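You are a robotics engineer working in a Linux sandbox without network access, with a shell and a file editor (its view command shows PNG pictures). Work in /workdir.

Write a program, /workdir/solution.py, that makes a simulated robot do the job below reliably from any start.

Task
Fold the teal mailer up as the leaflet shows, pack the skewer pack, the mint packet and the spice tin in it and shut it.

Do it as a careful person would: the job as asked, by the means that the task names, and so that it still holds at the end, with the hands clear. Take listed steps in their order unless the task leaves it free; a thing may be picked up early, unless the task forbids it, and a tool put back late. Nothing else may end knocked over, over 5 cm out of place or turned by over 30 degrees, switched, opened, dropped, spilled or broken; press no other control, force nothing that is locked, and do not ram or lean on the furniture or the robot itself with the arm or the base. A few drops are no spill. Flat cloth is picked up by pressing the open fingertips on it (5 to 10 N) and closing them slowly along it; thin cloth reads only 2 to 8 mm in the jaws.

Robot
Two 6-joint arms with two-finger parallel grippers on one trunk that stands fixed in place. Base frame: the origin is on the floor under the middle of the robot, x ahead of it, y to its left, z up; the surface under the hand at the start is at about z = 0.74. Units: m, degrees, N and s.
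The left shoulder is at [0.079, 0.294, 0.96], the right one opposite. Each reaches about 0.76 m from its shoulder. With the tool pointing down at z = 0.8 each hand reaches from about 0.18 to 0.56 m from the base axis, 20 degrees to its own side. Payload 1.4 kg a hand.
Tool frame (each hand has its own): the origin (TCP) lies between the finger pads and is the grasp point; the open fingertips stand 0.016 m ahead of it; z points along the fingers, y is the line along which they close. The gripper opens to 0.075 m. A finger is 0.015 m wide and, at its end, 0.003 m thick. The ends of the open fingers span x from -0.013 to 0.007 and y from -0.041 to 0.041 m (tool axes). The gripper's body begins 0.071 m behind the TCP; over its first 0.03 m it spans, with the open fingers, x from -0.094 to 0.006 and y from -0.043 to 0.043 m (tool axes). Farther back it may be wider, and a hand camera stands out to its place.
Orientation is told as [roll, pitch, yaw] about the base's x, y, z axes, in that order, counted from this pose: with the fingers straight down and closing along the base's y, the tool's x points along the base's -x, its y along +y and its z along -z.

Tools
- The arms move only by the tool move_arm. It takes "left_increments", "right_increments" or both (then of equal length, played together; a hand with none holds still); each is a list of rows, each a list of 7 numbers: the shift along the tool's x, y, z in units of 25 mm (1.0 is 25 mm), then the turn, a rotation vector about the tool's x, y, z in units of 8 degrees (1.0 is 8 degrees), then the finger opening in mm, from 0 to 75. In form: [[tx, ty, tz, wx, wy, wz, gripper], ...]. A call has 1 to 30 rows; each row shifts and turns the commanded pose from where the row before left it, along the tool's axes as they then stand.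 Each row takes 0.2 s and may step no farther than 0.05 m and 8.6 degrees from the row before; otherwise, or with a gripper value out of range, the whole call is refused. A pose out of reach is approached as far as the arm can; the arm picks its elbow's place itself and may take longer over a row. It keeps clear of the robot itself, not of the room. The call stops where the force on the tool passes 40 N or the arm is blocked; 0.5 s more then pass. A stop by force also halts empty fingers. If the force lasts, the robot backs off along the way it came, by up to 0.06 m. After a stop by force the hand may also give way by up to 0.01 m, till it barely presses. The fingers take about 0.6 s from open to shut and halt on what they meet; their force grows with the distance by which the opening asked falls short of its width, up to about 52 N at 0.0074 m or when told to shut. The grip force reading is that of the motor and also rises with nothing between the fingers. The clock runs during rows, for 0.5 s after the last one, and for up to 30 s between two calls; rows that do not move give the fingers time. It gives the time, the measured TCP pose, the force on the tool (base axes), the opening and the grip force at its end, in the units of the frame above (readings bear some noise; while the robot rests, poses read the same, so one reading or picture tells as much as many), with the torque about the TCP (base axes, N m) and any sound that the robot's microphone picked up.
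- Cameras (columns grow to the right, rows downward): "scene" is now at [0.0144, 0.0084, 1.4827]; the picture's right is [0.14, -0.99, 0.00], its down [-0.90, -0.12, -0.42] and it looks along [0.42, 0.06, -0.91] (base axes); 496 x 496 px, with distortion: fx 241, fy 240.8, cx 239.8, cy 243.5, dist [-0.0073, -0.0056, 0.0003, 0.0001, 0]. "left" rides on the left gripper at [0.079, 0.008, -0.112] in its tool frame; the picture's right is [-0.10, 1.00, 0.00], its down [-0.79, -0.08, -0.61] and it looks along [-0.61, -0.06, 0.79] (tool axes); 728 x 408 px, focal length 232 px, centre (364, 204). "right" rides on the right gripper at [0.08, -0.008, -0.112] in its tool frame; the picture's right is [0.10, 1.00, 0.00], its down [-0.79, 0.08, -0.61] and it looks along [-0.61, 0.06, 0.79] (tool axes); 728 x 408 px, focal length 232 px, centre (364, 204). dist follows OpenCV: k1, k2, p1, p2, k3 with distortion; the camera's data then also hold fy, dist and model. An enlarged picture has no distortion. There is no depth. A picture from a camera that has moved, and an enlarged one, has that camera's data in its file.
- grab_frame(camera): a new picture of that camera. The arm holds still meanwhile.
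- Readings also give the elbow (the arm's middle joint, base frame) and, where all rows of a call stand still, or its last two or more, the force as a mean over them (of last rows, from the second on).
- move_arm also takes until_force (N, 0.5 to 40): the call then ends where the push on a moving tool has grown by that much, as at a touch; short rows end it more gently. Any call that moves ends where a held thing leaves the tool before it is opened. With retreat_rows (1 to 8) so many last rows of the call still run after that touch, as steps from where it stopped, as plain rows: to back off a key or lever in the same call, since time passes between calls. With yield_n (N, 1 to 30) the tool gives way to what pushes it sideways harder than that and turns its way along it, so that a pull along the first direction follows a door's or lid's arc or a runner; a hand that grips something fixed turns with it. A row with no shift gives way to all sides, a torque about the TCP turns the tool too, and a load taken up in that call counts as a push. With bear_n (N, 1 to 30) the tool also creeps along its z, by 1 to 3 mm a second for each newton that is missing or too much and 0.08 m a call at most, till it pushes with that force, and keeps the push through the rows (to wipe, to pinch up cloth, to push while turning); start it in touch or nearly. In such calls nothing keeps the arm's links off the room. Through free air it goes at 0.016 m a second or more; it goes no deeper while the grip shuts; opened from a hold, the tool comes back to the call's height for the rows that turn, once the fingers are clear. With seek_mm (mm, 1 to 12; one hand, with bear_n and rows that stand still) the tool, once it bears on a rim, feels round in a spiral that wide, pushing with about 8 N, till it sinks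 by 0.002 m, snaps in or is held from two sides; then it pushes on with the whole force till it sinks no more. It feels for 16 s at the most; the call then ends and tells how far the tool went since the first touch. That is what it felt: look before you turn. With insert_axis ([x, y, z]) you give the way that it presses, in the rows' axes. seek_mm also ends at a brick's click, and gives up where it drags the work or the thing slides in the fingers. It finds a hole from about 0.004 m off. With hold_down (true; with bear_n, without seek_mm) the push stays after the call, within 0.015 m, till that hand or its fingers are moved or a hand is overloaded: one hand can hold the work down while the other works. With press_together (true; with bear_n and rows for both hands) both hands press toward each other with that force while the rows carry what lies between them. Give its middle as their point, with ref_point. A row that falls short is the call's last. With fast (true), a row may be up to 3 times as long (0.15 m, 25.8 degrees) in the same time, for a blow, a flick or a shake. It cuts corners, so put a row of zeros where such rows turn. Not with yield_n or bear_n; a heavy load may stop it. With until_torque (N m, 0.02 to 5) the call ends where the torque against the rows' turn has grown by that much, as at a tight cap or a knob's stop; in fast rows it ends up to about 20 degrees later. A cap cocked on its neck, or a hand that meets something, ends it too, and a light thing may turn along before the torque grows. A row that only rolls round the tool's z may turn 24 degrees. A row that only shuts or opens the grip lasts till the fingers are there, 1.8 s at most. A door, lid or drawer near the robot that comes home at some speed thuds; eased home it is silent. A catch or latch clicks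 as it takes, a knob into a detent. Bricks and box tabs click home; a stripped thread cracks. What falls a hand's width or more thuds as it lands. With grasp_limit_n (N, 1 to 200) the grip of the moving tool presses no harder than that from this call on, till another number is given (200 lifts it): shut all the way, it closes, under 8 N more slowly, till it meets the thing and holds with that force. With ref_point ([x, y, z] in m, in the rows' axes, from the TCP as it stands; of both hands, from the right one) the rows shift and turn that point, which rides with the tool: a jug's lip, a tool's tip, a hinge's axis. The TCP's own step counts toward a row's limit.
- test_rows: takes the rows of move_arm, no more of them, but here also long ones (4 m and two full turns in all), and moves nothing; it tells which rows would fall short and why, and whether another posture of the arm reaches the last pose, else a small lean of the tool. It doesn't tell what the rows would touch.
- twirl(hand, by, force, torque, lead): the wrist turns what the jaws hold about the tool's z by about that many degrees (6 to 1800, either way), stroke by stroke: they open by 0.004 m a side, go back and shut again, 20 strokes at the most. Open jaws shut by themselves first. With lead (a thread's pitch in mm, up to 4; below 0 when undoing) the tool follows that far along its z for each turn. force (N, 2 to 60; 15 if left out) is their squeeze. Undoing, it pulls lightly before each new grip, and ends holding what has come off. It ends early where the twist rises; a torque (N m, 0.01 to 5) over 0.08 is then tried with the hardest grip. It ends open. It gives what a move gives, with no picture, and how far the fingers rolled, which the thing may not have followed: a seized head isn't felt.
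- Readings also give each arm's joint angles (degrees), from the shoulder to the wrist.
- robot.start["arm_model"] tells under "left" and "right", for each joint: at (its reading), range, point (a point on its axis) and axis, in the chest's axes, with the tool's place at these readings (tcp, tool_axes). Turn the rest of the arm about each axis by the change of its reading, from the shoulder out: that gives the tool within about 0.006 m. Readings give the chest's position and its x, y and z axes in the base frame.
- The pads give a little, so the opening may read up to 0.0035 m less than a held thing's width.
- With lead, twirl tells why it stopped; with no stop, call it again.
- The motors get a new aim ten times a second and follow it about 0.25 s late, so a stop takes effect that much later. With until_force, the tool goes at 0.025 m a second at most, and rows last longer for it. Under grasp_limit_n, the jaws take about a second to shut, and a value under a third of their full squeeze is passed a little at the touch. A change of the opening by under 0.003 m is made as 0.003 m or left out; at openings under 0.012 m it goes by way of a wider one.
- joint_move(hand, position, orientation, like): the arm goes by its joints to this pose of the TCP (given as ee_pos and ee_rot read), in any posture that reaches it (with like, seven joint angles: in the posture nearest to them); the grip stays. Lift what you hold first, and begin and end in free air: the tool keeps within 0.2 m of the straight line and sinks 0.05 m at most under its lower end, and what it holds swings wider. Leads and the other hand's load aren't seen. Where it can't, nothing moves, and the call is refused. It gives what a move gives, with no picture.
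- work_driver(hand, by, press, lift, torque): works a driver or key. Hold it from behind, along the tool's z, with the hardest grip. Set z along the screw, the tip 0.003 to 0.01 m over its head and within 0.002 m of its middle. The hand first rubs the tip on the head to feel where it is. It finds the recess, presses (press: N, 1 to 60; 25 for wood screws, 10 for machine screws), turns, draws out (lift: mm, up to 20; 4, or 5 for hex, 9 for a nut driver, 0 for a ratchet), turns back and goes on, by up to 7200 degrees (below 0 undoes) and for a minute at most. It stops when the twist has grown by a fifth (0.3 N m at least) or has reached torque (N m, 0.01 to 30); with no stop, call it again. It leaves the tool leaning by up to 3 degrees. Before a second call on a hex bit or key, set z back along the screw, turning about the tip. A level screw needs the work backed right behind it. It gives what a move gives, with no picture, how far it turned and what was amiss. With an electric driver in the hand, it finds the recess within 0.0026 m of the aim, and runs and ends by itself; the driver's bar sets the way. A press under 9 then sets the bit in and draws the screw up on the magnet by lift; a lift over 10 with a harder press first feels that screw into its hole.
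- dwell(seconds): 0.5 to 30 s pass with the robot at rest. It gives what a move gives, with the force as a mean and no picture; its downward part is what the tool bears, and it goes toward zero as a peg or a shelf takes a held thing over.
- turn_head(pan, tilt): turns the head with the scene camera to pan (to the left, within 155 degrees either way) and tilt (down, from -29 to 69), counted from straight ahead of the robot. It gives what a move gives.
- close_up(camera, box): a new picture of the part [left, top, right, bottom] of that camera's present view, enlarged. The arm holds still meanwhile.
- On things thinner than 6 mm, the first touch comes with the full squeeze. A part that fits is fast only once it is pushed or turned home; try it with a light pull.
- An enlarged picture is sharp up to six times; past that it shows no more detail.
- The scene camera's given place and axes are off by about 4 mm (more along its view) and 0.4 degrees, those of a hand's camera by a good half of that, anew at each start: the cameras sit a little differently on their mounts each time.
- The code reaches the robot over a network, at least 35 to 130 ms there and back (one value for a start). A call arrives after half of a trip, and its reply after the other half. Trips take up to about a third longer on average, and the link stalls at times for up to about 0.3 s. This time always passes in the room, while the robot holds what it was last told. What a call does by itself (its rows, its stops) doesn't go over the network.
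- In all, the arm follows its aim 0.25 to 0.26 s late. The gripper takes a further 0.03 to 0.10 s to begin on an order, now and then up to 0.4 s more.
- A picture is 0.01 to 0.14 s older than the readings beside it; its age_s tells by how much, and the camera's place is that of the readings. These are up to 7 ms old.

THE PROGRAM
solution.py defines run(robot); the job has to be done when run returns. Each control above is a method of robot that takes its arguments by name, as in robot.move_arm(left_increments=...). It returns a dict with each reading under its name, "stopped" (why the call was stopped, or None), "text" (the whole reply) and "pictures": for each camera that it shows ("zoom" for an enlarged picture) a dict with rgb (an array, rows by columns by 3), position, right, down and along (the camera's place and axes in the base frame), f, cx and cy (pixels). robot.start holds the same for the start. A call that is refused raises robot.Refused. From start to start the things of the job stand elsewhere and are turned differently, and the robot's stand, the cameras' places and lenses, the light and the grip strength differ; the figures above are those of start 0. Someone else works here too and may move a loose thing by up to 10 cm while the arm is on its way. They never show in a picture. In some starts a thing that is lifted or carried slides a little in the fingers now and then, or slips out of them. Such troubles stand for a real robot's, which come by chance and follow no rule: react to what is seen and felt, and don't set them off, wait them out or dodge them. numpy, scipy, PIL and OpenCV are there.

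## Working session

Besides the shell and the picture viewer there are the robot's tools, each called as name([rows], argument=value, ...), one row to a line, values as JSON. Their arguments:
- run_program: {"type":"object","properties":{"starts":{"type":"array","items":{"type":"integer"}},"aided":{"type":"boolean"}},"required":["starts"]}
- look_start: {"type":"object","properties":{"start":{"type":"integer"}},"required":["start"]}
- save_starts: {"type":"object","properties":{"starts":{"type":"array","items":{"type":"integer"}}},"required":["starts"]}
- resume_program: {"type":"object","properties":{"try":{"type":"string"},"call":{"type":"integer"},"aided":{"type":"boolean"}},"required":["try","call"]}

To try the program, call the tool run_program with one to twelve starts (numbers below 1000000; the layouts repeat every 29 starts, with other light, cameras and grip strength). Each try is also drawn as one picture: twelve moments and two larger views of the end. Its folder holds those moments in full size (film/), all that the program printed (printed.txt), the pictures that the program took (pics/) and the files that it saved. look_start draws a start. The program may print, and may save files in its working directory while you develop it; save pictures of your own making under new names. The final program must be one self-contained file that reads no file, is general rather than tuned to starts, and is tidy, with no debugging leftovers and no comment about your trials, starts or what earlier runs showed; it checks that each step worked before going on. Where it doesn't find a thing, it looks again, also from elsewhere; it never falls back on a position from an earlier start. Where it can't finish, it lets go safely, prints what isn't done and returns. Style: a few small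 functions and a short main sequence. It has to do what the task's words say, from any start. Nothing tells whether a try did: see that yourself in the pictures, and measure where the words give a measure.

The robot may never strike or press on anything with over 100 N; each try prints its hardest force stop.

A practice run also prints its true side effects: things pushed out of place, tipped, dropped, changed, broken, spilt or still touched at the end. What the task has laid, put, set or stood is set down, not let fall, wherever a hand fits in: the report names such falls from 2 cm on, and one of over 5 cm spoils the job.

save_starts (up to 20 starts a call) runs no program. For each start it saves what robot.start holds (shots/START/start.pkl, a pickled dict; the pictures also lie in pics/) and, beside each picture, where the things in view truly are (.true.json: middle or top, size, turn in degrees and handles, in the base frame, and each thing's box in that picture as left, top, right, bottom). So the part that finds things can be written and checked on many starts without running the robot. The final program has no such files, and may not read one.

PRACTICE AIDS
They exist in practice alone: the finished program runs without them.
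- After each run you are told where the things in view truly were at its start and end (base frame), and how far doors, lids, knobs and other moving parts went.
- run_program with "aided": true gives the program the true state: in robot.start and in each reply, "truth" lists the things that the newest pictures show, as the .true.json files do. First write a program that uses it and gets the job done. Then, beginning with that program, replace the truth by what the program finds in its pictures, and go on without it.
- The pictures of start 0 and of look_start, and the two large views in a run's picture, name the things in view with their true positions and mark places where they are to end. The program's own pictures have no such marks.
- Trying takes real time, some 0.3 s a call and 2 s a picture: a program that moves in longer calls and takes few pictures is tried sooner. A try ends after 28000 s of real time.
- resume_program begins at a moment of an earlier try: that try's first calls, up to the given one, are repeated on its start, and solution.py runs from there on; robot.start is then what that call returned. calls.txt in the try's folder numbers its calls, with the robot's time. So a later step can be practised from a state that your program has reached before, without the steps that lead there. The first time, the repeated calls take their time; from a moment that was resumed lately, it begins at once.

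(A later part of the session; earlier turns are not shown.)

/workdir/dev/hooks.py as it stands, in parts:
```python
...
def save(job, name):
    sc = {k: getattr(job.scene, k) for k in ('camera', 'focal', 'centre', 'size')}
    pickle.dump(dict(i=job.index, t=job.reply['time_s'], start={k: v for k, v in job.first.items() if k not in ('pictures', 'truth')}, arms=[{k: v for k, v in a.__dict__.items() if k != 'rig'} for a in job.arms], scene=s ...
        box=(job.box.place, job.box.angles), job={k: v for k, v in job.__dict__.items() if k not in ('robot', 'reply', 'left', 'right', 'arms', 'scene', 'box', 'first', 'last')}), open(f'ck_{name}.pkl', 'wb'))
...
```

run_program(starts=[252,234,237,238,239,242,243,244,245,247,249,250])

```text
start 252: the program ran to its end; ended at 1356 s after 865 calls; force stops 1, the hardest at 40 N; side effects: none; picture: runs/116_start252/film.png
truly, at the start (base frame, m): teal mailer middle [0.445, 0.09, 0.741], turned 33.0 degrees; skewer pack middle [0.363, -0.249, 0.748], turned -176.0 degrees; teal mailer inside top [0.442, 0.094, 0.743], turned 33.0 degrees; mint packet middle [0.613, 0.369, 0.748], turned -121.0 degrees; spice tin middle [0.453, 0.491, 0.748], turned -149.0 degrees; teal mailer tuck flap middle [0.292, 0.33, 0.741], turned to -0.0 degrees (shut 90.0, open 0.0); teal mailer lid middle [0.341, 0.252, 0.741], turned to -0.0 degrees (shut 90.0, open 0.0); teal mailer left lid wing middle [0.241, 0.189, 0.741], turned to 0.0 degrees (shut 90.0, open 0.0); teal mailer back wall middle [0.392, 0.172, 0.741], turned to -0.0 degrees (shut 90.0, open 0.0); teal mailer right lid wing middle [0.441, 0.317, 0.741], turned to 0.0 degrees (shut 90.0, open 0.0); teal mailer left back ear middle [0.286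, 0.102, 0.741], turned to 0.0 degrees (shut 90.0, open 0.0); teal mailer right back ear middle [0.501, 0.24, 0.741], turned to 0.0 degrees (shut 90.0, open 0.0); teal mailer left outer wall middle [0.327, 0.015, 0.741], turned to 0.0 degrees (shut 90.0, open 0.0); teal mailer left wall top middle [0.295, -0.005, 0.741], turned to 0.0 degrees (shut 90.0, open 0.0); leaflet middle [0.765, -0.339, 0.873], turned -95.0 degrees; teal mailer right outer wall middle [0.562, 0.165, 0.741], turned to 0.0 degrees (shut 90.0, open 0.0)
truly, at the end (base frame, m): teal mailer middle [0.43, -0.005, 0.741], turned -90.0 degrees; skewer pack middle [0.431, -0.009, 0.751], turned -99.0 degrees; teal mailer inside top [0.434, -0.005, 0.743], turned -90.0 degrees
truly, parts that move: teal mailer tuck flap turns from 90 (shut) to 0 (open) degrees: -0 at the start, -0 to 136.2 on the way, 88.5 at the end; teal mailer lid turns from 90 (shut) to 0 (open) degrees: -0 at the start, -12.3 to 91.1 on the way, 91.1 at the end; teal mailer left lid wing turns from 90 (shut) to 0 (open) degrees: 0 at the start, 0 to 166.2 on the way, 89.7 at the end; teal mailer back wall turns from 90 (shut) to 0 (open) degrees: -0 at the start, -0.1 to 147.4 on the way, 91.1 at the end; teal mailer right lid wing turns from 90 (shut) to 0 (open) degrees: 0 at the start, 0 to 154.5 on the way, 89.2 at the end; teal mailer left back ear turns from 90 (shut) to 0 (open) degrees: 0 at the start, -26.7 to 158.1 on the way, 89.6 at the end; teal mailer right back ear turns from 90 (shut) to 0 (open) degrees: 0 at the start, -26.7 to 158.4 on the way, 89.6 at the end; teal mailer left outer wall turns from 90 (shut) to 0 (open) degrees: 0 at the start, 0 to 90.7 on the way, 89.6 at the end
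The mailer is folded, packed and shut.

start 234: the program ran to its end; ended at 1228 s after 827 calls; force stops 2, the hardest at 40 N; side effects: none; picture: runs/116_start234/film.png
truly, at the start (base frame, m): teal mailer middle [0.342, 0.116, 0.741], turned -82.0 degrees; skewer pack middle [0.456, -0.317, 0.748], turned -125.0 degrees; teal mailer inside top [0.346, 0.116, 0.743], turned -82.0 degrees; mint packet middle [0.419, 0.545, 0.748], turned 84.0 degrees; spice tin middle [0.465, 0.362, 0.748], turned 34.0 degrees; teal mailer right front ear middle [0.265, -0.024, 0.741], turned to -0.0 degrees (shut 90.0, open 0.0); teal mailer right outer wall middle [0.361, -0.022, 0.741], turned to 0.0 degrees (shut 90.0, open 0.0); teal mailer front wall middle [0.246, 0.102, 0.741], turned to 0.0 degrees (shut 90.0, open 0.0); teal mailer right wall top middle [0.367, -0.061, 0.741], turned to 0.0 degrees (shut 90.0, open 0.0); teal mailer right inner wall middle [0.372, -0.099, 0.741], turned to 0.0 degrees (shut 90.0, open 0.0); teal mailer right back ear middle [0.455, 0.002, 0.741], turned to 0.0 degrees (shut 90.0, open 0.0); teal mailer back wall middle [0.438, 0.129, 0.741], turned to -0.0 degrees (shut 90.0, open 0.0); teal mailer left front ear middle [0.23, 0.229, 0.741], turned to -0.0 degrees (shut 90.0, open 0.0); teal mailer left inner wall middle [0.312, 0.33, 0.741], turned to 0.0 degrees (shut 90.0, open 0.0); teal mailer left outer wall middle [0.323, 0.253, 0.741], turned to 0.0 degrees (shut 90.0, open 0.0); teal mailer left wall top middle [0.318, 0.292, 0.741], turned to 0.0 degrees (shut 90.0, open 0.0)
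truly, at the end (base frame, m): teal mailer middle [0.438, 0.005, 0.741], turned -90.0 degrees; skewer pack middle [0.437, 0.002, 0.751], turned -99.0 degrees; teal mailer inside top [0.442, 0.005, 0.743], turned -90.0 degrees
truly, parts that move: teal mailer right front ear turns from 90 (shut) to 0 (open) degrees: -0 at the start, -6 to 155.5 on the way, 89.6 at the end; teal mailer right outer wall turns from 90 (shut) to 0 (open) degrees: 0 at the start, 0 to 90.4 on the way, 89.6 at the end; teal mailer front wall turns from 90 (shut) to 0 (open) degrees: 0 at the start, -0.2 to 139.7 on the way, 89.3 at the end; teal mailer right wall top turns from 90 (shut) to 0 (open) degrees: 0 at the start, -0.3 to 99.6 on the way, 92.5 at the end; teal mailer right inner wall turns from 90 (shut) to 0 (open) degrees: 0 at the start, -0.3 to 99.3 on the way, 86.9 at the end; teal mailer right back ear turns from 90 (shut) to 0 (open) degrees: 0 at the start, -16.2 to 156.1 on the way, 89.6 at the end; teal mailer back wall turns from 90 (shut) to 0 (open) degrees: -0 at the start, -0 to 143.4 on the way, 91.1 at the end; teal mailer left front ear turns from 90 (shut) to 0 (open) degrees: -0 at the start, -6.9 to 156 on the way, 89.6 at the end
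The mailer is folded, packed and shut.

start 237: the program ran to its end; ended at 1171 s after 782 calls; force stops 1, the hardest at 40 N; side effects: none; picture: runs/116_start237/film.png
truly, at the start (base frame, m): teal mailer middle [0.432, -0.043, 0.741], turned -80.0 degrees; skewer pack middle [0.382, -0.407, 0.748], turned 131.0 degrees; teal mailer inside top [0.436, -0.042, 0.743], turned -80.0 degrees; mint packet middle [0.415, 0.325, 0.748], turned 6.0 degrees; spice tin middle [0.584, 0.208, 0.748], turned -37.0 degrees; teal mailer left front ear middle [0.315, 0.066, 0.741], turned to -0.0 degrees (shut 90.0, open 0.0); teal mailer left wall top middle [0.4, 0.132, 0.741], turned to 0.0 degrees (shut 90.0, open 0.0); teal mailer left outer wall middle [0.407, 0.094, 0.741], turned to 0.0 degrees (shut 90.0, open 0.0); teal mailer left inner wall middle [0.393, 0.17, 0.741], turned to 0.0 degrees (shut 90.0, open 0.0); teal mailer front wall middle [0.337, -0.06, 0.741], turned to 0.0 degrees (shut 90.0, open 0.0); teal mailer right front ear middle [0.36, -0.185, 0.741], turned to -0.0 degrees (shut 90.0, open 0.0); teal mailer left back ear middle [0.503, 0.1, 0.741], turned to 0.0 degrees (shut 90.0, open 0.0); teal mailer right outer wall middle [0.457, -0.179, 0.741], turned to 0.0 degrees (shut 90.0, open 0.0); teal mailer right wall top middle [0.464, -0.218, 0.741], turned to 0.0 degrees (shut 90.0, open 0.0); teal mailer back wall middle [0.527, -0.025, 0.741], turned to -0.0 degrees (shut 90.0, open 0.0); teal mailer right inner wall middle [0.47, -0.255, 0.741], turned to 0.0 degrees (shut 90.0, open 0.0)
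truly, at the end (base frame, m): teal mailer middle [0.445, -0.008, 0.741], turned -90.0 degrees; skewer pack middle [0.444, -0.006, 0.751], turned -98.0 degrees; teal mailer inside top [0.449, -0.008, 0.743], turned -90.0 degrees; spice tin middle [0.443, -0.007, 0.783], turned -80.0 degrees
truly, parts that move: teal mailer left front ear turns from 90 (shut) to 0 (open) degrees: -0 at the start, -5.5 to 155.9 on the way, 89.6 at the end; teal mailer left wall top turns from 90 (shut) to 0 (open) degrees: 0 at the start, 0 to 83 on the way, 81.8 at the end; teal mailer left outer wall turns from 90 (shut) to 0 (open) degrees: 0 at the start, -0.1 to 91.1 on the way, 89.7 at the end; teal mailer left inner wall turns from 90 (shut) to 0 (open) degrees: 0 at the start, 0 to 111.5 on the way, 97.6 at the end; teal mailer front wall turns from 90 (shut) to 0 (open) degrees: 0 at the start, 0 to 138.5 on the way, 89.3 at the end; teal mailer right front ear turns from 90 (shut) to 0 (open) degrees: -0 at the start, -5.5 to 156.2 on the way, 89.5 at the end; teal mailer left back ear turns from 90 (shut) to 0 (open) degrees: 0 at the start, -20.5 to 155.9 on the way, 89.6 at the end; teal mailer right outer wall turns from 90 (shut) to 0 (open) degrees: 0 at the start, 0 to 90.4 on the way, 89.6 at the end
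The mailer is folded, packed and shut.

start 238: the program ran to its end; ended at 1274 s after 875 calls; force stops 0; side effects: skewer pack was let fall 4 cm into its place; picture: runs/116_start238/film.png
truly, at the start (base frame, m): teal mailer middle [0.46, -0.041, 0.741], turned 80.0 degrees; skewer pack middle [0.382, -0.5, 0.748], turned -1.0 degrees; teal mailer inside top [0.456, -0.041, 0.743], turned 80.0 degrees; mint packet middle [0.421, 0.279, 0.748], turned -42.0 degrees; spice tin middle [0.278, 0.358, 0.748], turned 36.0 degrees; teal mailer left back ear middle [0.343, -0.149, 0.741], turned to 0.0 degrees (shut 90.0, open 0.0); teal mailer left lid wing middle [0.249, -0.123, 0.741], turned to 0.0 degrees (shut 90.0, open 0.0); teal mailer back wall middle [0.365, -0.024, 0.741], turned to -0.0 degrees (shut 90.0, open 0.0); teal mailer lid middle [0.271, -0.006, 0.741], turned to -0.0 degrees (shut 90.0, open 0.0); teal mailer left outer wall middle [0.435, -0.178, 0.741], turned to 0.0 degrees (shut 90.0, open 0.0); teal mailer right lid wing middle [0.292, 0.11, 0.741], turned to 0.0 degrees (shut 90.0, open 0.0); teal mailer left wall top middle [0.428, -0.216, 0.741], turned to 0.0 degrees (shut 90.0, open 0.0); teal mailer left inner wall middle [0.421, -0.254, 0.741], turned to 0.0 degrees (shut 90.0, open 0.0); teal mailer right back ear middle [0.389, 0.102, 0.741], turned to 0.0 degrees (shut 90.0, open 0.0); teal mailer tuck flap middle [0.181, 0.01, 0.741], turned to -0.0 degrees (shut 90.0, open 0.0); teal mailer right outer wall middle [0.485, 0.095, 0.741], turned to 0.0 degrees (shut 90.0, open 0.0)
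truly, at the end (base frame, m): teal mailer middle [0.449, 0.008, 0.741], turned -84.0 degrees; skewer pack middle [0.457, -0.027, 0.789], turned 96.0 degrees; teal mailer inside top [0.453, 0.008, 0.743], turned -84.0 degrees; mint packet middle [0.415, 0.399, 0.748], turned -41.0 degrees; spice tin middle [0.323, 0.479, 0.748], turned 36.0 degrees
truly, parts that move: teal mailer left back ear turns from 90 (shut) to 0 (open) degrees: 0 at the start, -20.2 to 154.2 on the way, 89.6 at the end; teal mailer left lid wing turns from 90 (shut) to 0 (open) degrees: 0 at the start, 0 to 28.8 on the way, 10.7 at the end; teal mailer back wall turns from 90 (shut) to 0 (open) degrees: -0 at the start, -0 to 145 on the way, 89.5 at the end; teal mailer lid turns from 90 (shut) to 0 (open) degrees: -0 at the start, -11.3 to 6.8 on the way, -0.8 at the end; teal mailer left outer wall turns from 90 (shut) to 0 (open) degrees: 0 at the start, 0 to 90.9 on the way, 89.7 at the end; teal mailer right lid wing turns from 90 (shut) to 0 (open) degrees: 0 at the start, 0 to 0.5 on the way, 0.3 at the end; teal mailer left wall top turns from 90 (shut) to 0 (open) degrees: 0 at the start, -0.2 to 87.9 on the way, 81.4 at the end; teal mailer left inner wall turns from 90 (shut) to 0 (open) degrees: 0 at the start, 0 to 113.4 on the way, 98 at the end
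the side flap jams
a side wall does not stand
the skewer pack has slipped
the skewer pack is not in the mailer
the arm stopped: stopped in row 1 (right hand): the arm was blocked (forearm on something outside); the commanded pose is now the measured one
the skewer pack does not lie in the middle
the arm stopped: stopped in row 1 (right hand): the arm was blocked (forearm on something outside); the commanded pose is now the measured one
the skewer pack is not in the mailer
the skewer pack is not to be found
the skewer pack is not in the mailer
the arm stopped: stopped in row 9 (right hand): the arm was blocked (hand on something outside); the commanded pose is now the measured one
the skewer pack does not lie in the middle
Not done: pack the skewer pack, pack the mint packet, pack the spice tin, fold the tuck flap, fold the left wing, fold the right wing, shut the lid

start 239: the program ran to its end; ended at 1217 s after 780 calls; force stops 1, the hardest at 40 N; side effects: none; picture: runs/116_start239/film.png
truly, at the start (base frame, m): teal mailer middle [0.357, 0.09, 0.741], turned -69.0 degrees; skewer pack middle [0.517, -0.263, 0.748], turned 42.0 degrees; teal mailer inside top [0.361, 0.091, 0.743], turned -69.0 degrees; mint packet middle [0.575, 0.37, 0.748], turned -6.0 degrees; spice tin middle [0.272, 0.435, 0.748], turned -25.0 degrees; teal mailer front wall middle [0.267, 0.054, 0.741], turned to 0.0 degrees (shut 90.0, open 0.0); teal mailer right front ear middle [0.315, -0.064, 0.741], turned to -0.0 degrees (shut 90.0, open 0.0); teal mailer right outer wall middle [0.408, -0.039, 0.741], turned to 0.0 degrees (shut 90.0, open 0.0); teal mailer right wall top middle [0.422, -0.076, 0.741], turned to 0.0 degrees (shut 90.0,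 open 0.0); teal mailer left inner wall middle [0.278, 0.291, 0.741], turned to 0.0 degrees (shut 90.0, open 0.0); teal mailer left wall top middle [0.292, 0.255, 0.741], turned to 0.0 degrees (shut 90.0, open 0.0); teal mailer left front ear middle [0.221, 0.174, 0.741], turned to -0.0 degrees (shut 90.0, open 0.0); teal mailer left outer wall middle [0.306, 0.219, 0.741], turned to 0.0 degrees (shut 90.0, open 0.0); teal mailer right inner wall middle [0.436, -0.111, 0.741], turned to 0.0 degrees (shut 90.0, open 0.0); teal mailer left back ear middle [0.399, 0.244, 0.741], turned to 0.0 degrees (shut 90.0, open 0.0); teal mailer back wall middle [0.448, 0.126, 0.741], turned to -0.0 degrees (shut 90.0, open 0.0)
truly, at the end (base frame, m): teal mailer middle [0.44, -0.003, 0.741], turned -87.0 degrees; skewer pack middle [0.438, -0.007, 0.751], turned 84.0 degrees; teal mailer inside top [0.444, -0.003, 0.743], turned -87.0 degrees
truly, parts that move: teal mailer front wall turns from 90 (shut) to 0 (open) degrees: 0 at the start, 0 to 140 on the way, 89.3 at the end; teal mailer right front ear turns from 90 (shut) to 0 (open) degrees: -0 at the start, -6.8 to 154.6 on the way, 89.6 at the end; teal mailer right outer wall turns from 90 (shut) to 0 (open) degrees: 0 at the start, 0 to 90.4 on the way, 89.6 at the end; teal mailer right wall top turns from 90 (shut) to 0 (open) degrees: 0 at the start, -0.1 to 99.6 on the way, 92.6 at the end; teal mailer left inner wall turns from 90 (shut) to 0 (open) degrees: 0 at the start, 0 to 108.1 on the way, 92.9 at the end; teal mailer left wall top turns from 90 (shut) to 0 (open) degrees: 0 at the start, 0 to 88 on the way, 86.5 at the end; teal mailer left front ear turns from 90 (shut) to 0 (open) degrees: -0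 at the start, -7.7 to 156.2 on the way, 89.5 at the end; teal mailer left outer wall turns from 90 (shut) to 0 (open) degrees: 0 at the start, 0 to 91.2 on the way, 89.6 at the end
The mailer is folded, packed and shut.

start 242: the program ran to its end; ended at 1149 s after 722 calls; force stops 0; side effects: none; picture: runs/116_start242/film.png
truly, at the start (base frame, m): teal mailer middle [0.419, 0.002, 0.741], turned -88.0 degrees; skewer pack middle [0.475, -0.353, 0.748], turned 151.0 degrees; teal mailer inside top [0.423, 0.002, 0.743], turned -88.0 degrees; mint packet middle [0.658, 0.238, 0.748], turned -87.0 degrees; spice tin middle [0.412, 0.328, 0.748], turned -34.0 degrees; teal mailer left front ear middle [0.319, 0.126, 0.741], turned to -0.0 degrees (shut 90.0, open 0.0); teal mailer right front ear middle [0.328, -0.129, 0.741], turned to -0.0 degrees (shut 90.0, open 0.0); teal mailer left outer wall middle [0.414, 0.141, 0.741], turned to 0.0 degrees (shut 90.0, open 0.0); teal mailer left wall top middle [0.413, 0.179, 0.741], turned to 0.0 degrees (shut 90.0, open 0.0); teal mailer front wall middle [0.322, -0.002, 0.741], turned to 0.0 degrees (shut 90.0, open 0.0); teal mailer right outer wall middle [0.424, -0.137, 0.741], turned to 0.0 degrees (shut 90.0, open 0.0); teal mailer left inner wall middle [0.411, 0.218, 0.741], turned to 0.0 degrees (shut 90.0, open 0.0); teal mailer right wall top middle [0.425, -0.176, 0.741], turned to 0.0 degrees (shut 90.0, open 0.0); teal mailer right inner wall middle [0.427, -0.214, 0.741], turned to 0.0 degrees (shut 90.0, open 0.0); teal mailer left back ear middle [0.51, 0.133, 0.741], turned to 0.0 degrees (shut 90.0, open 0.0); teal mailer right back ear middle [0.519, -0.122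, 0.741], turned to 0.0 degrees (shut 90.0, open 0.0)
truly, at the end (base frame, m): teal mailer middle [0.435, -0.007, 0.741], turned -89.0 degrees; skewer pack middle [0.433, -0.008, 0.751], turned -97.0 degrees; teal mailer inside top [0.439, -0.007, 0.743], turned -89.0 degrees; mint packet middle [0.436, -0.006, 0.767], turned -80.0 degrees
truly, parts that move: teal mailer left front ear turns from 90 (shut) to 0 (open) degrees: -0 at the start, -7.4 to 156 on the way, 89.5 at the end; teal mailer right front ear turns from 90 (shut) to 0 (open) degrees: -0 at the start, -7.4 to 158 on the way, 89.5 at the end; teal mailer left outer wall turns from 90 (shut) to 0 (open) degrees: 0 at the start, 0 to 90.7 on the way, 89.6 at the end; teal mailer left wall top turns from 90 (shut) to 0 (open) degrees: 0 at the start, 0 to 91.2 on the way, 86.4 at the end; teal mailer front wall turns from 90 (shut) to 0 (open) degrees: 0 at the start, -0.2 to 139.9 on the way, 89.4 at the end; teal mailer right outer wall turns from 90 (shut) to 0 (open) degrees: 0 at the start, 0 to 90.4 on the way, 89.6 at the end; teal mailer left inner wall turns from 90 (shut) to 0 (open) degrees: 0 at the start, -0.1 to 111.6 on the way, 93 at the end; teal mailer right wall top turns from 90 (shut) to 0 (open) degrees: 0 at the start, -0.1 to 99.7 on the way, 92.7 at the end
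The mailer is folded, packed and shut.

start 243: the program ran to its end; ended at 1137 s after 742 calls; force stops 0; side effects: none; picture: runs/116_start243/film.png
truly, at the start (base frame, m): teal mailer middle [0.374, 0.175, 0.741], turned -97.0 degrees; skewer pack middle [0.488, -0.242, 0.748], turned -116.0 degrees; teal mailer inside top [0.378, 0.175, 0.743], turned -97.0 degrees; mint packet middle [0.344, 0.565, 0.748], turned 4.0 degrees; spice tin middle [0.61, 0.451, 0.748], turned -164.0 degrees; teal mailer left front ear middle [0.294, 0.313, 0.741], turned to -0.0 degrees (shut 90.0, open 0.0); teal mailer left wall top middle [0.395, 0.352, 0.741], turned to 0.0 degrees (shut 90.0, open 0.0); teal mailer left outer wall middle [0.39, 0.314, 0.741], turned to 0.0 degrees (shut 90.0, open 0.0); teal mailer right front ear middle [0.264, 0.06, 0.741], turned to -0.0 degrees (shut 90.0, open 0.0); teal mailer right inner wall middle [0.349, -0.039, 0.741], turned to 0.0 degrees (shut 90.0, open 0.0); teal mailer right wall top middle [0.353, -0.001, 0.741], turned to 0.0 degrees (shut 90.0, open 0.0); teal mailer left inner wall middle [0.399, 0.39, 0.741], turned to 0.0 degrees (shut 90.0, open 0.0); teal mailer right outer wall middle [0.358, 0.037, 0.741], turned to 0.0 degrees (shut 90.0, open 0.0); teal mailer left back ear middle [0.484, 0.291, 0.741], turned to 0.0 degrees (shut 90.0, open 0.0); teal mailer front wall middle [0.278, 0.187, 0.741], turned to 0.0 degrees (shut 90.0, open 0.0); teal mailer right back ear middle [0.454, 0.038, 0.741], turned to 0.0 degrees (shut 90.0, open 0.0)
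truly, at the end (base frame, m): teal mailer middle [0.434, -0.007, 0.741], turned -90.0 degrees; skewer pack middle [0.431, -0.008, 0.751], turned -99.0 degrees; teal mailer inside top [0.438, -0.007, 0.743], turned -90.0 degrees
truly, parts that move: teal mailer left front ear turns from 90 (shut) to 0 (open) degrees: -0 at the start, -6.7 to 156.3 on the way, 89.6 at the end; teal mailer left wall top turns from 90 (shut) to 0 (open) degrees: 0 at the start, 0 to 81.3 on the way, 80.1 at the end; teal mailer left outer wall turns from 90 (shut) to 0 (open) degrees: 0 at the start, 0 to 91.3 on the way, 89.7 at the end; teal mailer right front ear turns from 90 (shut) to 0 (open) degrees: -0 at the start, -5.2 to 156.2 on the way, 89.5 at the end; teal mailer right inner wall turns from 90 (shut) to 0 (open) degrees: 0 at the start, -0.1 to 107.2 on the way, 86.4 at the end; teal mailer right wall top turns from 90 (shut) to 0 (open) degrees: 0 at the start, -0.1 to 99.7 on the way, 93 at the end; teal mailer left inner wall turns from 90 (shut) to 0 (open) degrees: 0 at the start, 0 to 112.9 on the way, 99.2 at the end; teal mailer right outer wall turns from 90 (shut) to 0 (open) degrees: 0 at the start, 0 to 90.4 on the way, 89.6 at the end
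The mailer is folded, packed and shut.

start 244: the program ran to its end; ended at 1239 s after 800 calls; force stops 0; side effects: none; picture: runs/116_start244/film.png
truly, at the start (base frame, m): teal mailer middle [0.276, 0.117, 0.741], turned -91.0 degrees; skewer pack middle [0.376, -0.327, 0.748], turned -115.0 degrees; teal mailer inside top [0.28, 0.117, 0.743], turned -91.0 degrees; mint packet middle [0.438, 0.386, 0.748], turned 128.0 degrees; spice tin middle [0.227, 0.463, 0.748], turned 122.0 degrees; teal mailer right outer wall middle [0.274, -0.022, 0.741], turned to 0.0 degrees (shut 90.0, open 0.0); teal mailer right wall top middle [0.273, -0.061, 0.741], turned to 0.0 degrees (shut 90.0, open 0.0); teal mailer right front ear middle [0.178, -0.009, 0.741], turned to -0.0 degrees (shut 90.0, open 0.0); teal mailer right inner wall middle [0.273, -0.099, 0.741], turned to 0.0 degrees (shut 90.0, open 0.0); teal mailer right back ear middle [0.37, -0.012, 0.741], turned to 0.0 degrees (shut 90.0, open 0.0); teal mailer left inner wall middle [0.28, 0.333, 0.741], turned to 0.0 degrees (shut 90.0, open 0.0); teal mailer left wall top middle [0.279, 0.295, 0.741], turned to 0.0 degrees (shut 90.0, open 0.0); teal mailer front wall middle [0.179, 0.119, 0.741], turned to 0.0 degrees (shut 90.0, open 0.0); teal mailer left outer wall middle [0.278, 0.256, 0.741], turned to 0.0 degrees (shut 90.0, open 0.0); teal mailer back wall middle [0.373, 0.115, 0.741], turned to -0.0 degrees (shut 90.0, open 0.0); teal mailer left back ear middle [0.374, 0.243, 0.741], turned to 0.0 degrees (shut 90.0, open 0.0)
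truly, at the end (base frame, m): teal mailer middle [0.43, 0.007, 0.741], turned -92.0 degrees; skewer pack middle [0.429, 0.004, 0.751], turned -100.0 degrees; teal mailer inside top [0.434, 0.007, 0.743], turned -92.0 degrees
truly, parts that move: teal mailer right outer wall turns from 90 (shut) to 0 (open) degrees: 0 at the start, 0 to 90.4 on the way, 89.6 at the end; teal mailer right wall top turns from 90 (shut) to 0 (open) degrees: 0 at the start, -0.1 to 97.9 on the way, 92.5 at the end; teal mailer right front ear turns from 90 (shut) to 0 (open) degrees: -0 at the start, -6.7 to 157.9 on the way, 89.5 at the end; teal mailer right inner wall turns from 90 (shut) to 0 (open) degrees: 0 at the start, 0 to 111.7 on the way, 86.9 at the end; teal mailer right back ear turns from 90 (shut) to 0 (open) degrees: 0 at the start, -11.7 to 158.6 on the way, 89.6 at the end; teal mailer left inner wall turns from 90 (shut) to 0 (open) degrees: 0 at the start, 0 to 115.8 on the way, 100.4 at the end; teal mailer left wall top turns from 90 (shut) to 0 (open) degrees: 0 at the start, 0 to 79.7 on the way, 78.9 at the end; teal mailer front wall turns from 90 (shut) to 0 (open) degrees: 0 at the start, 0 to 139.3 on the way, 89.3 at the end
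The mailer is folded, packed and shut.

start 245: the program ran to its end; ended at 1192 s after 769 calls; force stops 2, the hardest at 40 N; side effects: none; picture: runs/116_start245/film.png
truly, at the start (base frame, m): teal mailer middle [0.302, -0.024, 0.741], turned -89.0 degrees; skewer pack middle [0.345, -0.396, 0.748], turned -73.0 degrees; teal mailer inside top [0.306, -0.024, 0.743], turned -89.0 degrees; mint packet middle [0.34, 0.386, 0.748], turned -125.0 degrees; spice tin middle [0.46, 0.239, 0.748], turned 15.0 degrees; teal mailer right outer wall middle [0.305, -0.163, 0.741], turned to 0.0 degrees (shut 90.0, open 0.0); teal mailer back wall middle [0.399, -0.022, 0.741], turned to -0.0 degrees (shut 90.0, open 0.0); teal mailer right back ear middle [0.4, -0.15, 0.741], turned to 0.0 degrees (shut 90.0, open 0.0); teal mailer right wall top middle [0.305, -0.202, 0.741], turned to 0.0 degrees (shut 90.0, open 0.0); teal mailer front wall middle [0.205, -0.026, 0.741], turned to 0.0 degrees (shut 90.0, open 0.0); teal mailer right front ear middle [0.209, -0.153, 0.741], turned to -0.0 degrees (shut 90.0, open 0.0); teal mailer left wall top middle [0.299, 0.154, 0.741], turned to 0.0 degrees (shut 90.0, open 0.0); teal mailer left outer wall middle [0.299, 0.115, 0.741], turned to 0.0 degrees (shut 90.0, open 0.0); teal mailer left inner wall middle [0.298, 0.192, 0.741], turned to 0.0 degrees (shut 90.0, open 0.0); teal mailer right inner wall middle [0.306, -0.24, 0.741], turned to 0.0 degrees (shut 90.0, open 0.0); teal mailer left back ear middle [0.395, 0.105, 0.741], turned to 0.0 degrees (shut 90.0, open 0.0)
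truly, at the end (base frame, m): teal mailer middle [0.415, -0.003, 0.741], turned -92.0 degrees; skewer pack middle [0.412, -0.008, 0.751], turned 79.0 degrees; teal mailer inside top [0.419, -0.004, 0.743], turned -92.0 degrees
truly, parts that move: teal mailer right outer wall turns from 90 (shut) to 0 (open) degrees: 0 at the start, 0 to 90.4 on the way, 89.6 at the end; teal mailer back wall turns from 90 (shut) to 0 (open) degrees: -0 at the start, -0 to 143.8 on the way, 91 at the end; teal mailer right back ear turns from 90 (shut) to 0 (open) degrees: 0 at the start, -16.9 to 156.6 on the way, 89.6 at the end; teal mailer right wall top turns from 90 (shut) to 0 (open) degrees: 0 at the start, -0.1 to 99.5 on the way, 92.6 at the end; teal mailer front wall turns from 90 (shut) to 0 (open) degrees: 0 at the start, 0 to 142.3 on the way, 89.3 at the end; teal mailer right front ear turns from 90 (shut) to 0 (open) degrees: -0 at the start, -12.6 to 157.4 on the way, 89.5 at the end; teal mailer left wall top turns from 90 (shut) to 0 (open) degrees: 0 at the start, 0 to 90.2 on the way, 84.4 at the end; teal mailer left outer wall turns from 90 (shut) to 0 (open) degrees: 0 at the start, -0.3 to 90.9 on the way, 89.6 at the end
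The mailer is folded, packed and shut.

start 247: the program ran to its end; ended at 1217 s after 747 calls; force stops 0; side effects: none; picture: runs/116_start247/film.png
truly, at the start (base frame, m): teal mailer middle [0.331, -0.01, 0.741], turned -69.0 degrees; skewer pack middle [0.468, -0.355, 0.748], turned 27.0 degrees; teal mailer inside top [0.334, -0.009, 0.743], turned -69.0 degrees; mint packet middle [0.452, 0.279, 0.748], turned 37.0 degrees; spice tin middle [0.306, 0.408, 0.748], turned 66.0 degrees; teal mailer right front ear middle [0.286, -0.163, 0.741], turned to -0.0 degrees (shut 90.0, open 0.0); teal mailer right outer wall middle [0.379, -0.14, 0.741], turned to 0.0 degrees (shut 90.0, open 0.0); teal mailer right wall top middle [0.393, -0.177, 0.741], turned to 0.0 degrees (shut 90.0, open 0.0); teal mailer front wall middle [0.24, -0.044, 0.741], turned to 0.0 degrees (shut 90.0, open 0.0); teal mailer right inner wall middle [0.407, -0.213, 0.741], turned to 0.0 degrees (shut 90.0, open 0.0); teal mailer right back ear middle [0.465, -0.096, 0.741], turned to 0.0 degrees (shut 90.0, open 0.0); teal mailer left inner wall middle [0.255, 0.192, 0.741], turned to 0.0 degrees (shut 90.0, open 0.0); teal mailer left wall top middle [0.268, 0.156, 0.741], turned to 0.0 degrees (shut 90.0, open 0.0); teal mailer left back ear middle [0.375, 0.143, 0.741], turned to 0.0 degrees (shut 90.0, open 0.0); teal mailer back wall middle [0.422, 0.024, 0.741], turned to -0.0 degrees (shut 90.0, open 0.0); teal mailer left outer wall middle [0.282, 0.12, 0.741], turned to 0.0 degrees (shut 90.0, open 0.0)
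truly, at the end (base frame, m): teal mailer middle [0.431, -0.001, 0.741], turned -92.0 degrees; skewer pack middle [0.429, -0.004, 0.751], turned 80.0 degrees; teal mailer inside top [0.435, -0.002, 0.743], turned -92.0 degrees
truly, parts that move: teal mailer right front ear turns from 90 (shut) to 0 (open) degrees: -0 at the start, -10.4 to 156 on the way, 89.6 at the end; teal mailer right outer wall turns from 90 (shut) to 0 (open) degrees: 0 at the start, 0 to 90.4 on the way, 89.6 at the end; teal mailer right wall top turns from 90 (shut) to 0 (open) degrees: 0 at the start, -0.1 to 99.6 on the way, 92.2 at the end; teal mailer front wall turns from 90 (shut) to 0 (open) degrees: 0 at the start, 0 to 141.3 on the way, 89.3 at the end; teal mailer right inner wall turns from 90 (shut) to 0 (open) degrees: 0 at the start, 0 to 108.4 on the way, 87.2 at the end; teal mailer right back ear turns from 90 (shut) to 0 (open) degrees: 0 at the start, -19.1 to 156.8 on the way, 89.6 at the end; teal mailer left inner wall turns from 90 (shut) to 0 (open) degrees: 0 at the start, -0.1 to 110.8 on the way, 95.1 at the end; teal mailer left wall top turns from 90 (shut) to 0 (open) degrees: 0 at the start, 0 to 90.9 on the way, 84.3 at the end
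The mailer is folded, packed and shut.

start 249: the program ran to its end; ended at 1203 s after 840 calls; force stops 0; side effects: none; picture: runs/116_start249/film.png
truly, at the start (base frame, m): teal mailer middle [0.267, -0.015, 0.741], turned -76.0 degrees; skewer pack middle [0.233, -0.336, 0.748], turned 104.0 degrees; teal mailer inside top [0.271, -0.014, 0.743], turned -76.0 degrees; mint packet middle [0.413, 0.429, 0.748], turned -60.0 degrees; spice tin middle [0.525, 0.232, 0.748], turned 63.0 degrees; teal mailer right outer wall middle [0.301, -0.15, 0.741], turned to 0.0 degrees (shut 90.0, open 0.0); teal mailer front wall middle [0.173, -0.038, 0.741], turned to 0.0 degrees (shut 90.0, open 0.0); teal mailer back wall middle [0.361, 0.009, 0.741], turned to -0.0 degrees (shut 90.0, open 0.0); teal mailer right front ear middle [0.205, -0.162, 0.741], turned to -0.0 degrees (shut 90.0, open 0.0); teal mailer right wall top middle [0.31, -0.187, 0.741], turned to 0.0 degrees (shut 90.0, open 0.0); teal mailer right back ear middle [0.391, -0.116, 0.741], turned to 0.0 degrees (shut 90.0, open 0.0); teal mailer left back ear middle [0.329, 0.132, 0.741], turned to 0.0 degrees (shut 90.0, open 0.0); teal mailer right inner wall middle [0.319, -0.225, 0.741], turned to 0.0 degrees (shut 90.0, open 0.0); teal mailer left wall top middle [0.224, 0.158, 0.741], turned to 0.0 degrees (shut 90.0, open 0.0); teal mailer left outer wall middle [0.234, 0.12, 0.741], turned to 0.0 degrees (shut 90.0, open 0.0); teal mailer left inner wall middle [0.215, 0.195, 0.741], turned to 0.0 degrees (shut 90.0, open 0.0)
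truly, at the end (base frame, m): teal mailer middle [0.435, 0.014, 0.741], turned -86.0 degrees; skewer pack middle [0.438, 0.009, 0.751], turned -95.0 degrees; teal mailer inside top [0.439, 0.014, 0.743], turned -86.0 degrees; mint packet middle [0.436, 0.011, 0.767], turned -78.0 degrees; spice tin middle [0.437, 0.012, 0.783], turned -78.0 degrees
truly, parts that move: teal mailer right outer wall turns from 90 (shut) to 0 (open) degrees: 0 at the start, 0 to 90.4 on the way, 89.6 at the end; teal mailer front wall turns from 90 (shut) to 0 (open) degrees: 0 at the start, 0 to 141.4 on the way, 89.5 at the end; teal mailer back wall turns from 90 (shut) to 0 (open) degrees: -0 at the start, -0 to 144.1 on the way, 89.6 at the end; teal mailer right front ear turns from 90 (shut) to 0 (open) degrees: -0 at the start, -10.7 to 152.8 on the way, 89.5 at the end; teal mailer right wall top turns from 90 (shut) to 0 (open) degrees: 0 at the start, -0.1 to 99.7 on the way, 86.2 at the end; teal mailer right back ear turns from 90 (shut) to 0 (open) degrees: 0 at the start, -18 to 155.3 on the way, 89.5 at the end; teal mailer left back ear turns from 90 (shut) to 0 (open) degrees: 0 at the start, -18 to 156.5 on the way, 89.8 at the end; teal mailer right inner wall turns from 90 (shut) to 0 (open) degrees: 0 at the start, -0.1 to 99.3 on the way, 93.3 at the end
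the fingers missed the tuck flap
the tuck flap has not stayed bent
the fingers missed the tuck flap
the tuck flap has not stayed bent
the fingers missed the tuck flap
the tuck flap has not stayed bent
the fingers missed the tuck flap
the tuck flap has not stayed bent
the fingers missed the tuck flap
the tuck flap has not stayed bent
Not done: fold the tuck flap, fold the left wing, fold the right wing, shut the lid

start 250: the program ran to its end; ended at 1294 s after 829 calls; force stops 1, the hardest at 40 N; side effects: none; picture: runs/116_start250/film.png
truly, at the start (base frame, m): teal mailer middle [0.5, 0.148, 0.741], turned 125.0 degrees; skewer pack middle [0.452, -0.221, 0.748], turned 52.0 degrees; teal mailer inside top [0.496, 0.146, 0.743], turned 125.0 degrees; mint packet middle [0.634, 0.36, 0.748], turned 46.0 degrees; spice tin middle [0.283, 0.408, 0.748], turned 171.0 degrees; teal mailer tuck flap middle [0.267, -0.016, 0.741], turned to -0.0 degrees (shut 90.0, open 0.0); teal mailer right back ear middle [0.348, 0.197, 0.741], turned to 0.0 degrees (shut 90.0, open 0.0); teal mailer right wall top middle [0.397, 0.294, 0.741], turned to 0.0 degrees (shut 90.0, open 0.0); teal mailer right inner wall middle [0.375, 0.325, 0.741], turned to 0.0 degrees (shut 90.0, open 0.0); teal mailer right outer wall middle [0.42, 0.262, 0.741], turned to 0.0 degrees (shut 90.0, open 0.0); teal mailer lid middle [0.342, 0.037, 0.741], turned to -0.0 degrees (shut 90.0, open 0.0); teal mailer left lid wing middle [0.411, -0.06, 0.741], turned to 0.0 degrees (shut 90.0, open 0.0); teal mailer right lid wing middle [0.274, 0.134, 0.741], turned to 0.0 degrees (shut 90.0, open 0.0); teal mailer right front ear middle [0.504, 0.308, 0.741],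 turned to -0.0 degrees (shut 90.0, open 0.0); teal mailer back wall middle [0.42, 0.092, 0.741], turned to -0.0 degrees (shut 90.0, open 0.0); teal mailer left back ear middle [0.495, -0.011, 0.741], turned to 0.0 degrees (shut 90.0, open 0.0)
truly, at the end (base frame, m): teal mailer middle [0.436, 0.009, 0.741], turned -92.0 degrees; skewer pack middle [0.436, 0.012, 0.751], turned 79.0 degrees; teal mailer inside top [0.44, 0.009, 0.743], turned -92.0 degrees
truly, parts that move: teal mailer tuck flap turns from 90 (shut) to 0 (open) degrees: -0 at the start, -0 to 136.7 on the way, 88.5 at the end; teal mailer right back ear turns from 90 (shut) to 0 (open) degrees: 0 at the start, -20.5 to 156.9 on the way, 89.6 at the end; teal mailer right wall top turns from 90 (shut) to 0 (open) degrees: 0 at the start, -0.1 to 99.5 on the way, 92.4 at the end; teal mailer right inner wall turns from 90 (shut) to 0 (open) degrees: 0 at the start, -0.2 to 111.1 on the way, 87 at the end; teal mailer right outer wall turns from 90 (shut) to 0 (open) degrees: 0 at the start, 0 to 90.4 on the way, 89.6 at the end; teal mailer lid turns from 90 (shut) to 0 (open) degrees: -0 at the start, -8.9 to 91.2 on the way, 91.1 at the end; teal mailer left lid wing turns from 90 (shut) to 0 (open) degrees: 0 at the start, 0 to 160.1 on the way, 89.2 at the end; teal mailer right lid wing turns from 90 (shut) to 0 (open) degrees: 0 at the start, 0 to 159.4 on the way, 89.2 at the end
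The mailer is folded, packed and shut.
```

```bash
cd /workdir; ls runs/116_start238/pics | tail -42 | tr '\n' ' '; echo; ls runs/116_start249/pics | tail -24 | tr '\n' ' '; python3 - <<'E'
import glob
from PIL import Image,ImageDraw
def sheet(fs,out,W=330,C=5):
    im=Image.new('RGB',(C*W,((len(fs)+C-1)//C)*W))
    for i,f in enumerate(fs):
        z=Image.open(f); z.thumbnail((W,W)); im.paste(z,((i%C)*W,(i//C)*W)); ImageDraw.Draw(im).text(((i%C)*W+3,(i//C)*W+3),f.split('/')[-1],fill='yellow')
    im.save(out)
sheet(sorted(glob.glob('runs/116_start238/pics/*.png'))[-36:],'/tmp/m.png',250,6)
sheet(sorted(glob.glob('runs/116_start249/pics/*.png'))[-14:][:6]+sorted(glob.glob('runs/116_start249/film/*'))[-2:],'/tmp/n.png',380,4)
E
```

```text
855_zoom.json 855_zoom.png 856_zoom.json 856_zoom.png 858_zoom.json 858_zoom.png 859_zoom.json 859_zoom.png 860_zoom.json 860_zoom.png 861_zoom.json 861_zoom.png 862_zoom.json 862_zoom.png 863_zoom.json 863_zoom.png 864_zoom.json 864_zoom.png 865_zoom.json 865_zoom.png 884_zoom.json 884_zoom.png 885_zoom.json 885_zoom.png 886_zoom.json 886_zoom.png 887_zoom.json 887_zoom.png 888_zoom.json 888_zoom.png 889_zoom.json 889_zoom.png 890_zoom.json 890_zoom.png 891_zoom.json 891_zoom.png 892_zoom.json 892_zoom.png 920_zoom.json 920_zoom.png 921_zoom.json 921_zoom.png 
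674_zoom.json 674_zoom.png 675_zoom.json 675_zoom.png 682_zoom.json 682_zoom.png 709_zoom.json 709_zoom.png 727_zoom.json 727_zoom.png 754_zoom.json 754_zoom.png 772_zoom.json 772_zoom.png 799_zoom.json 799_zoom.png 816_zoom.json 816_zoom.png 843_zoom.json 843_zoom.png 861_zoom.json 861_zoom.png 888_zoom.json 888_zoom.png 
```

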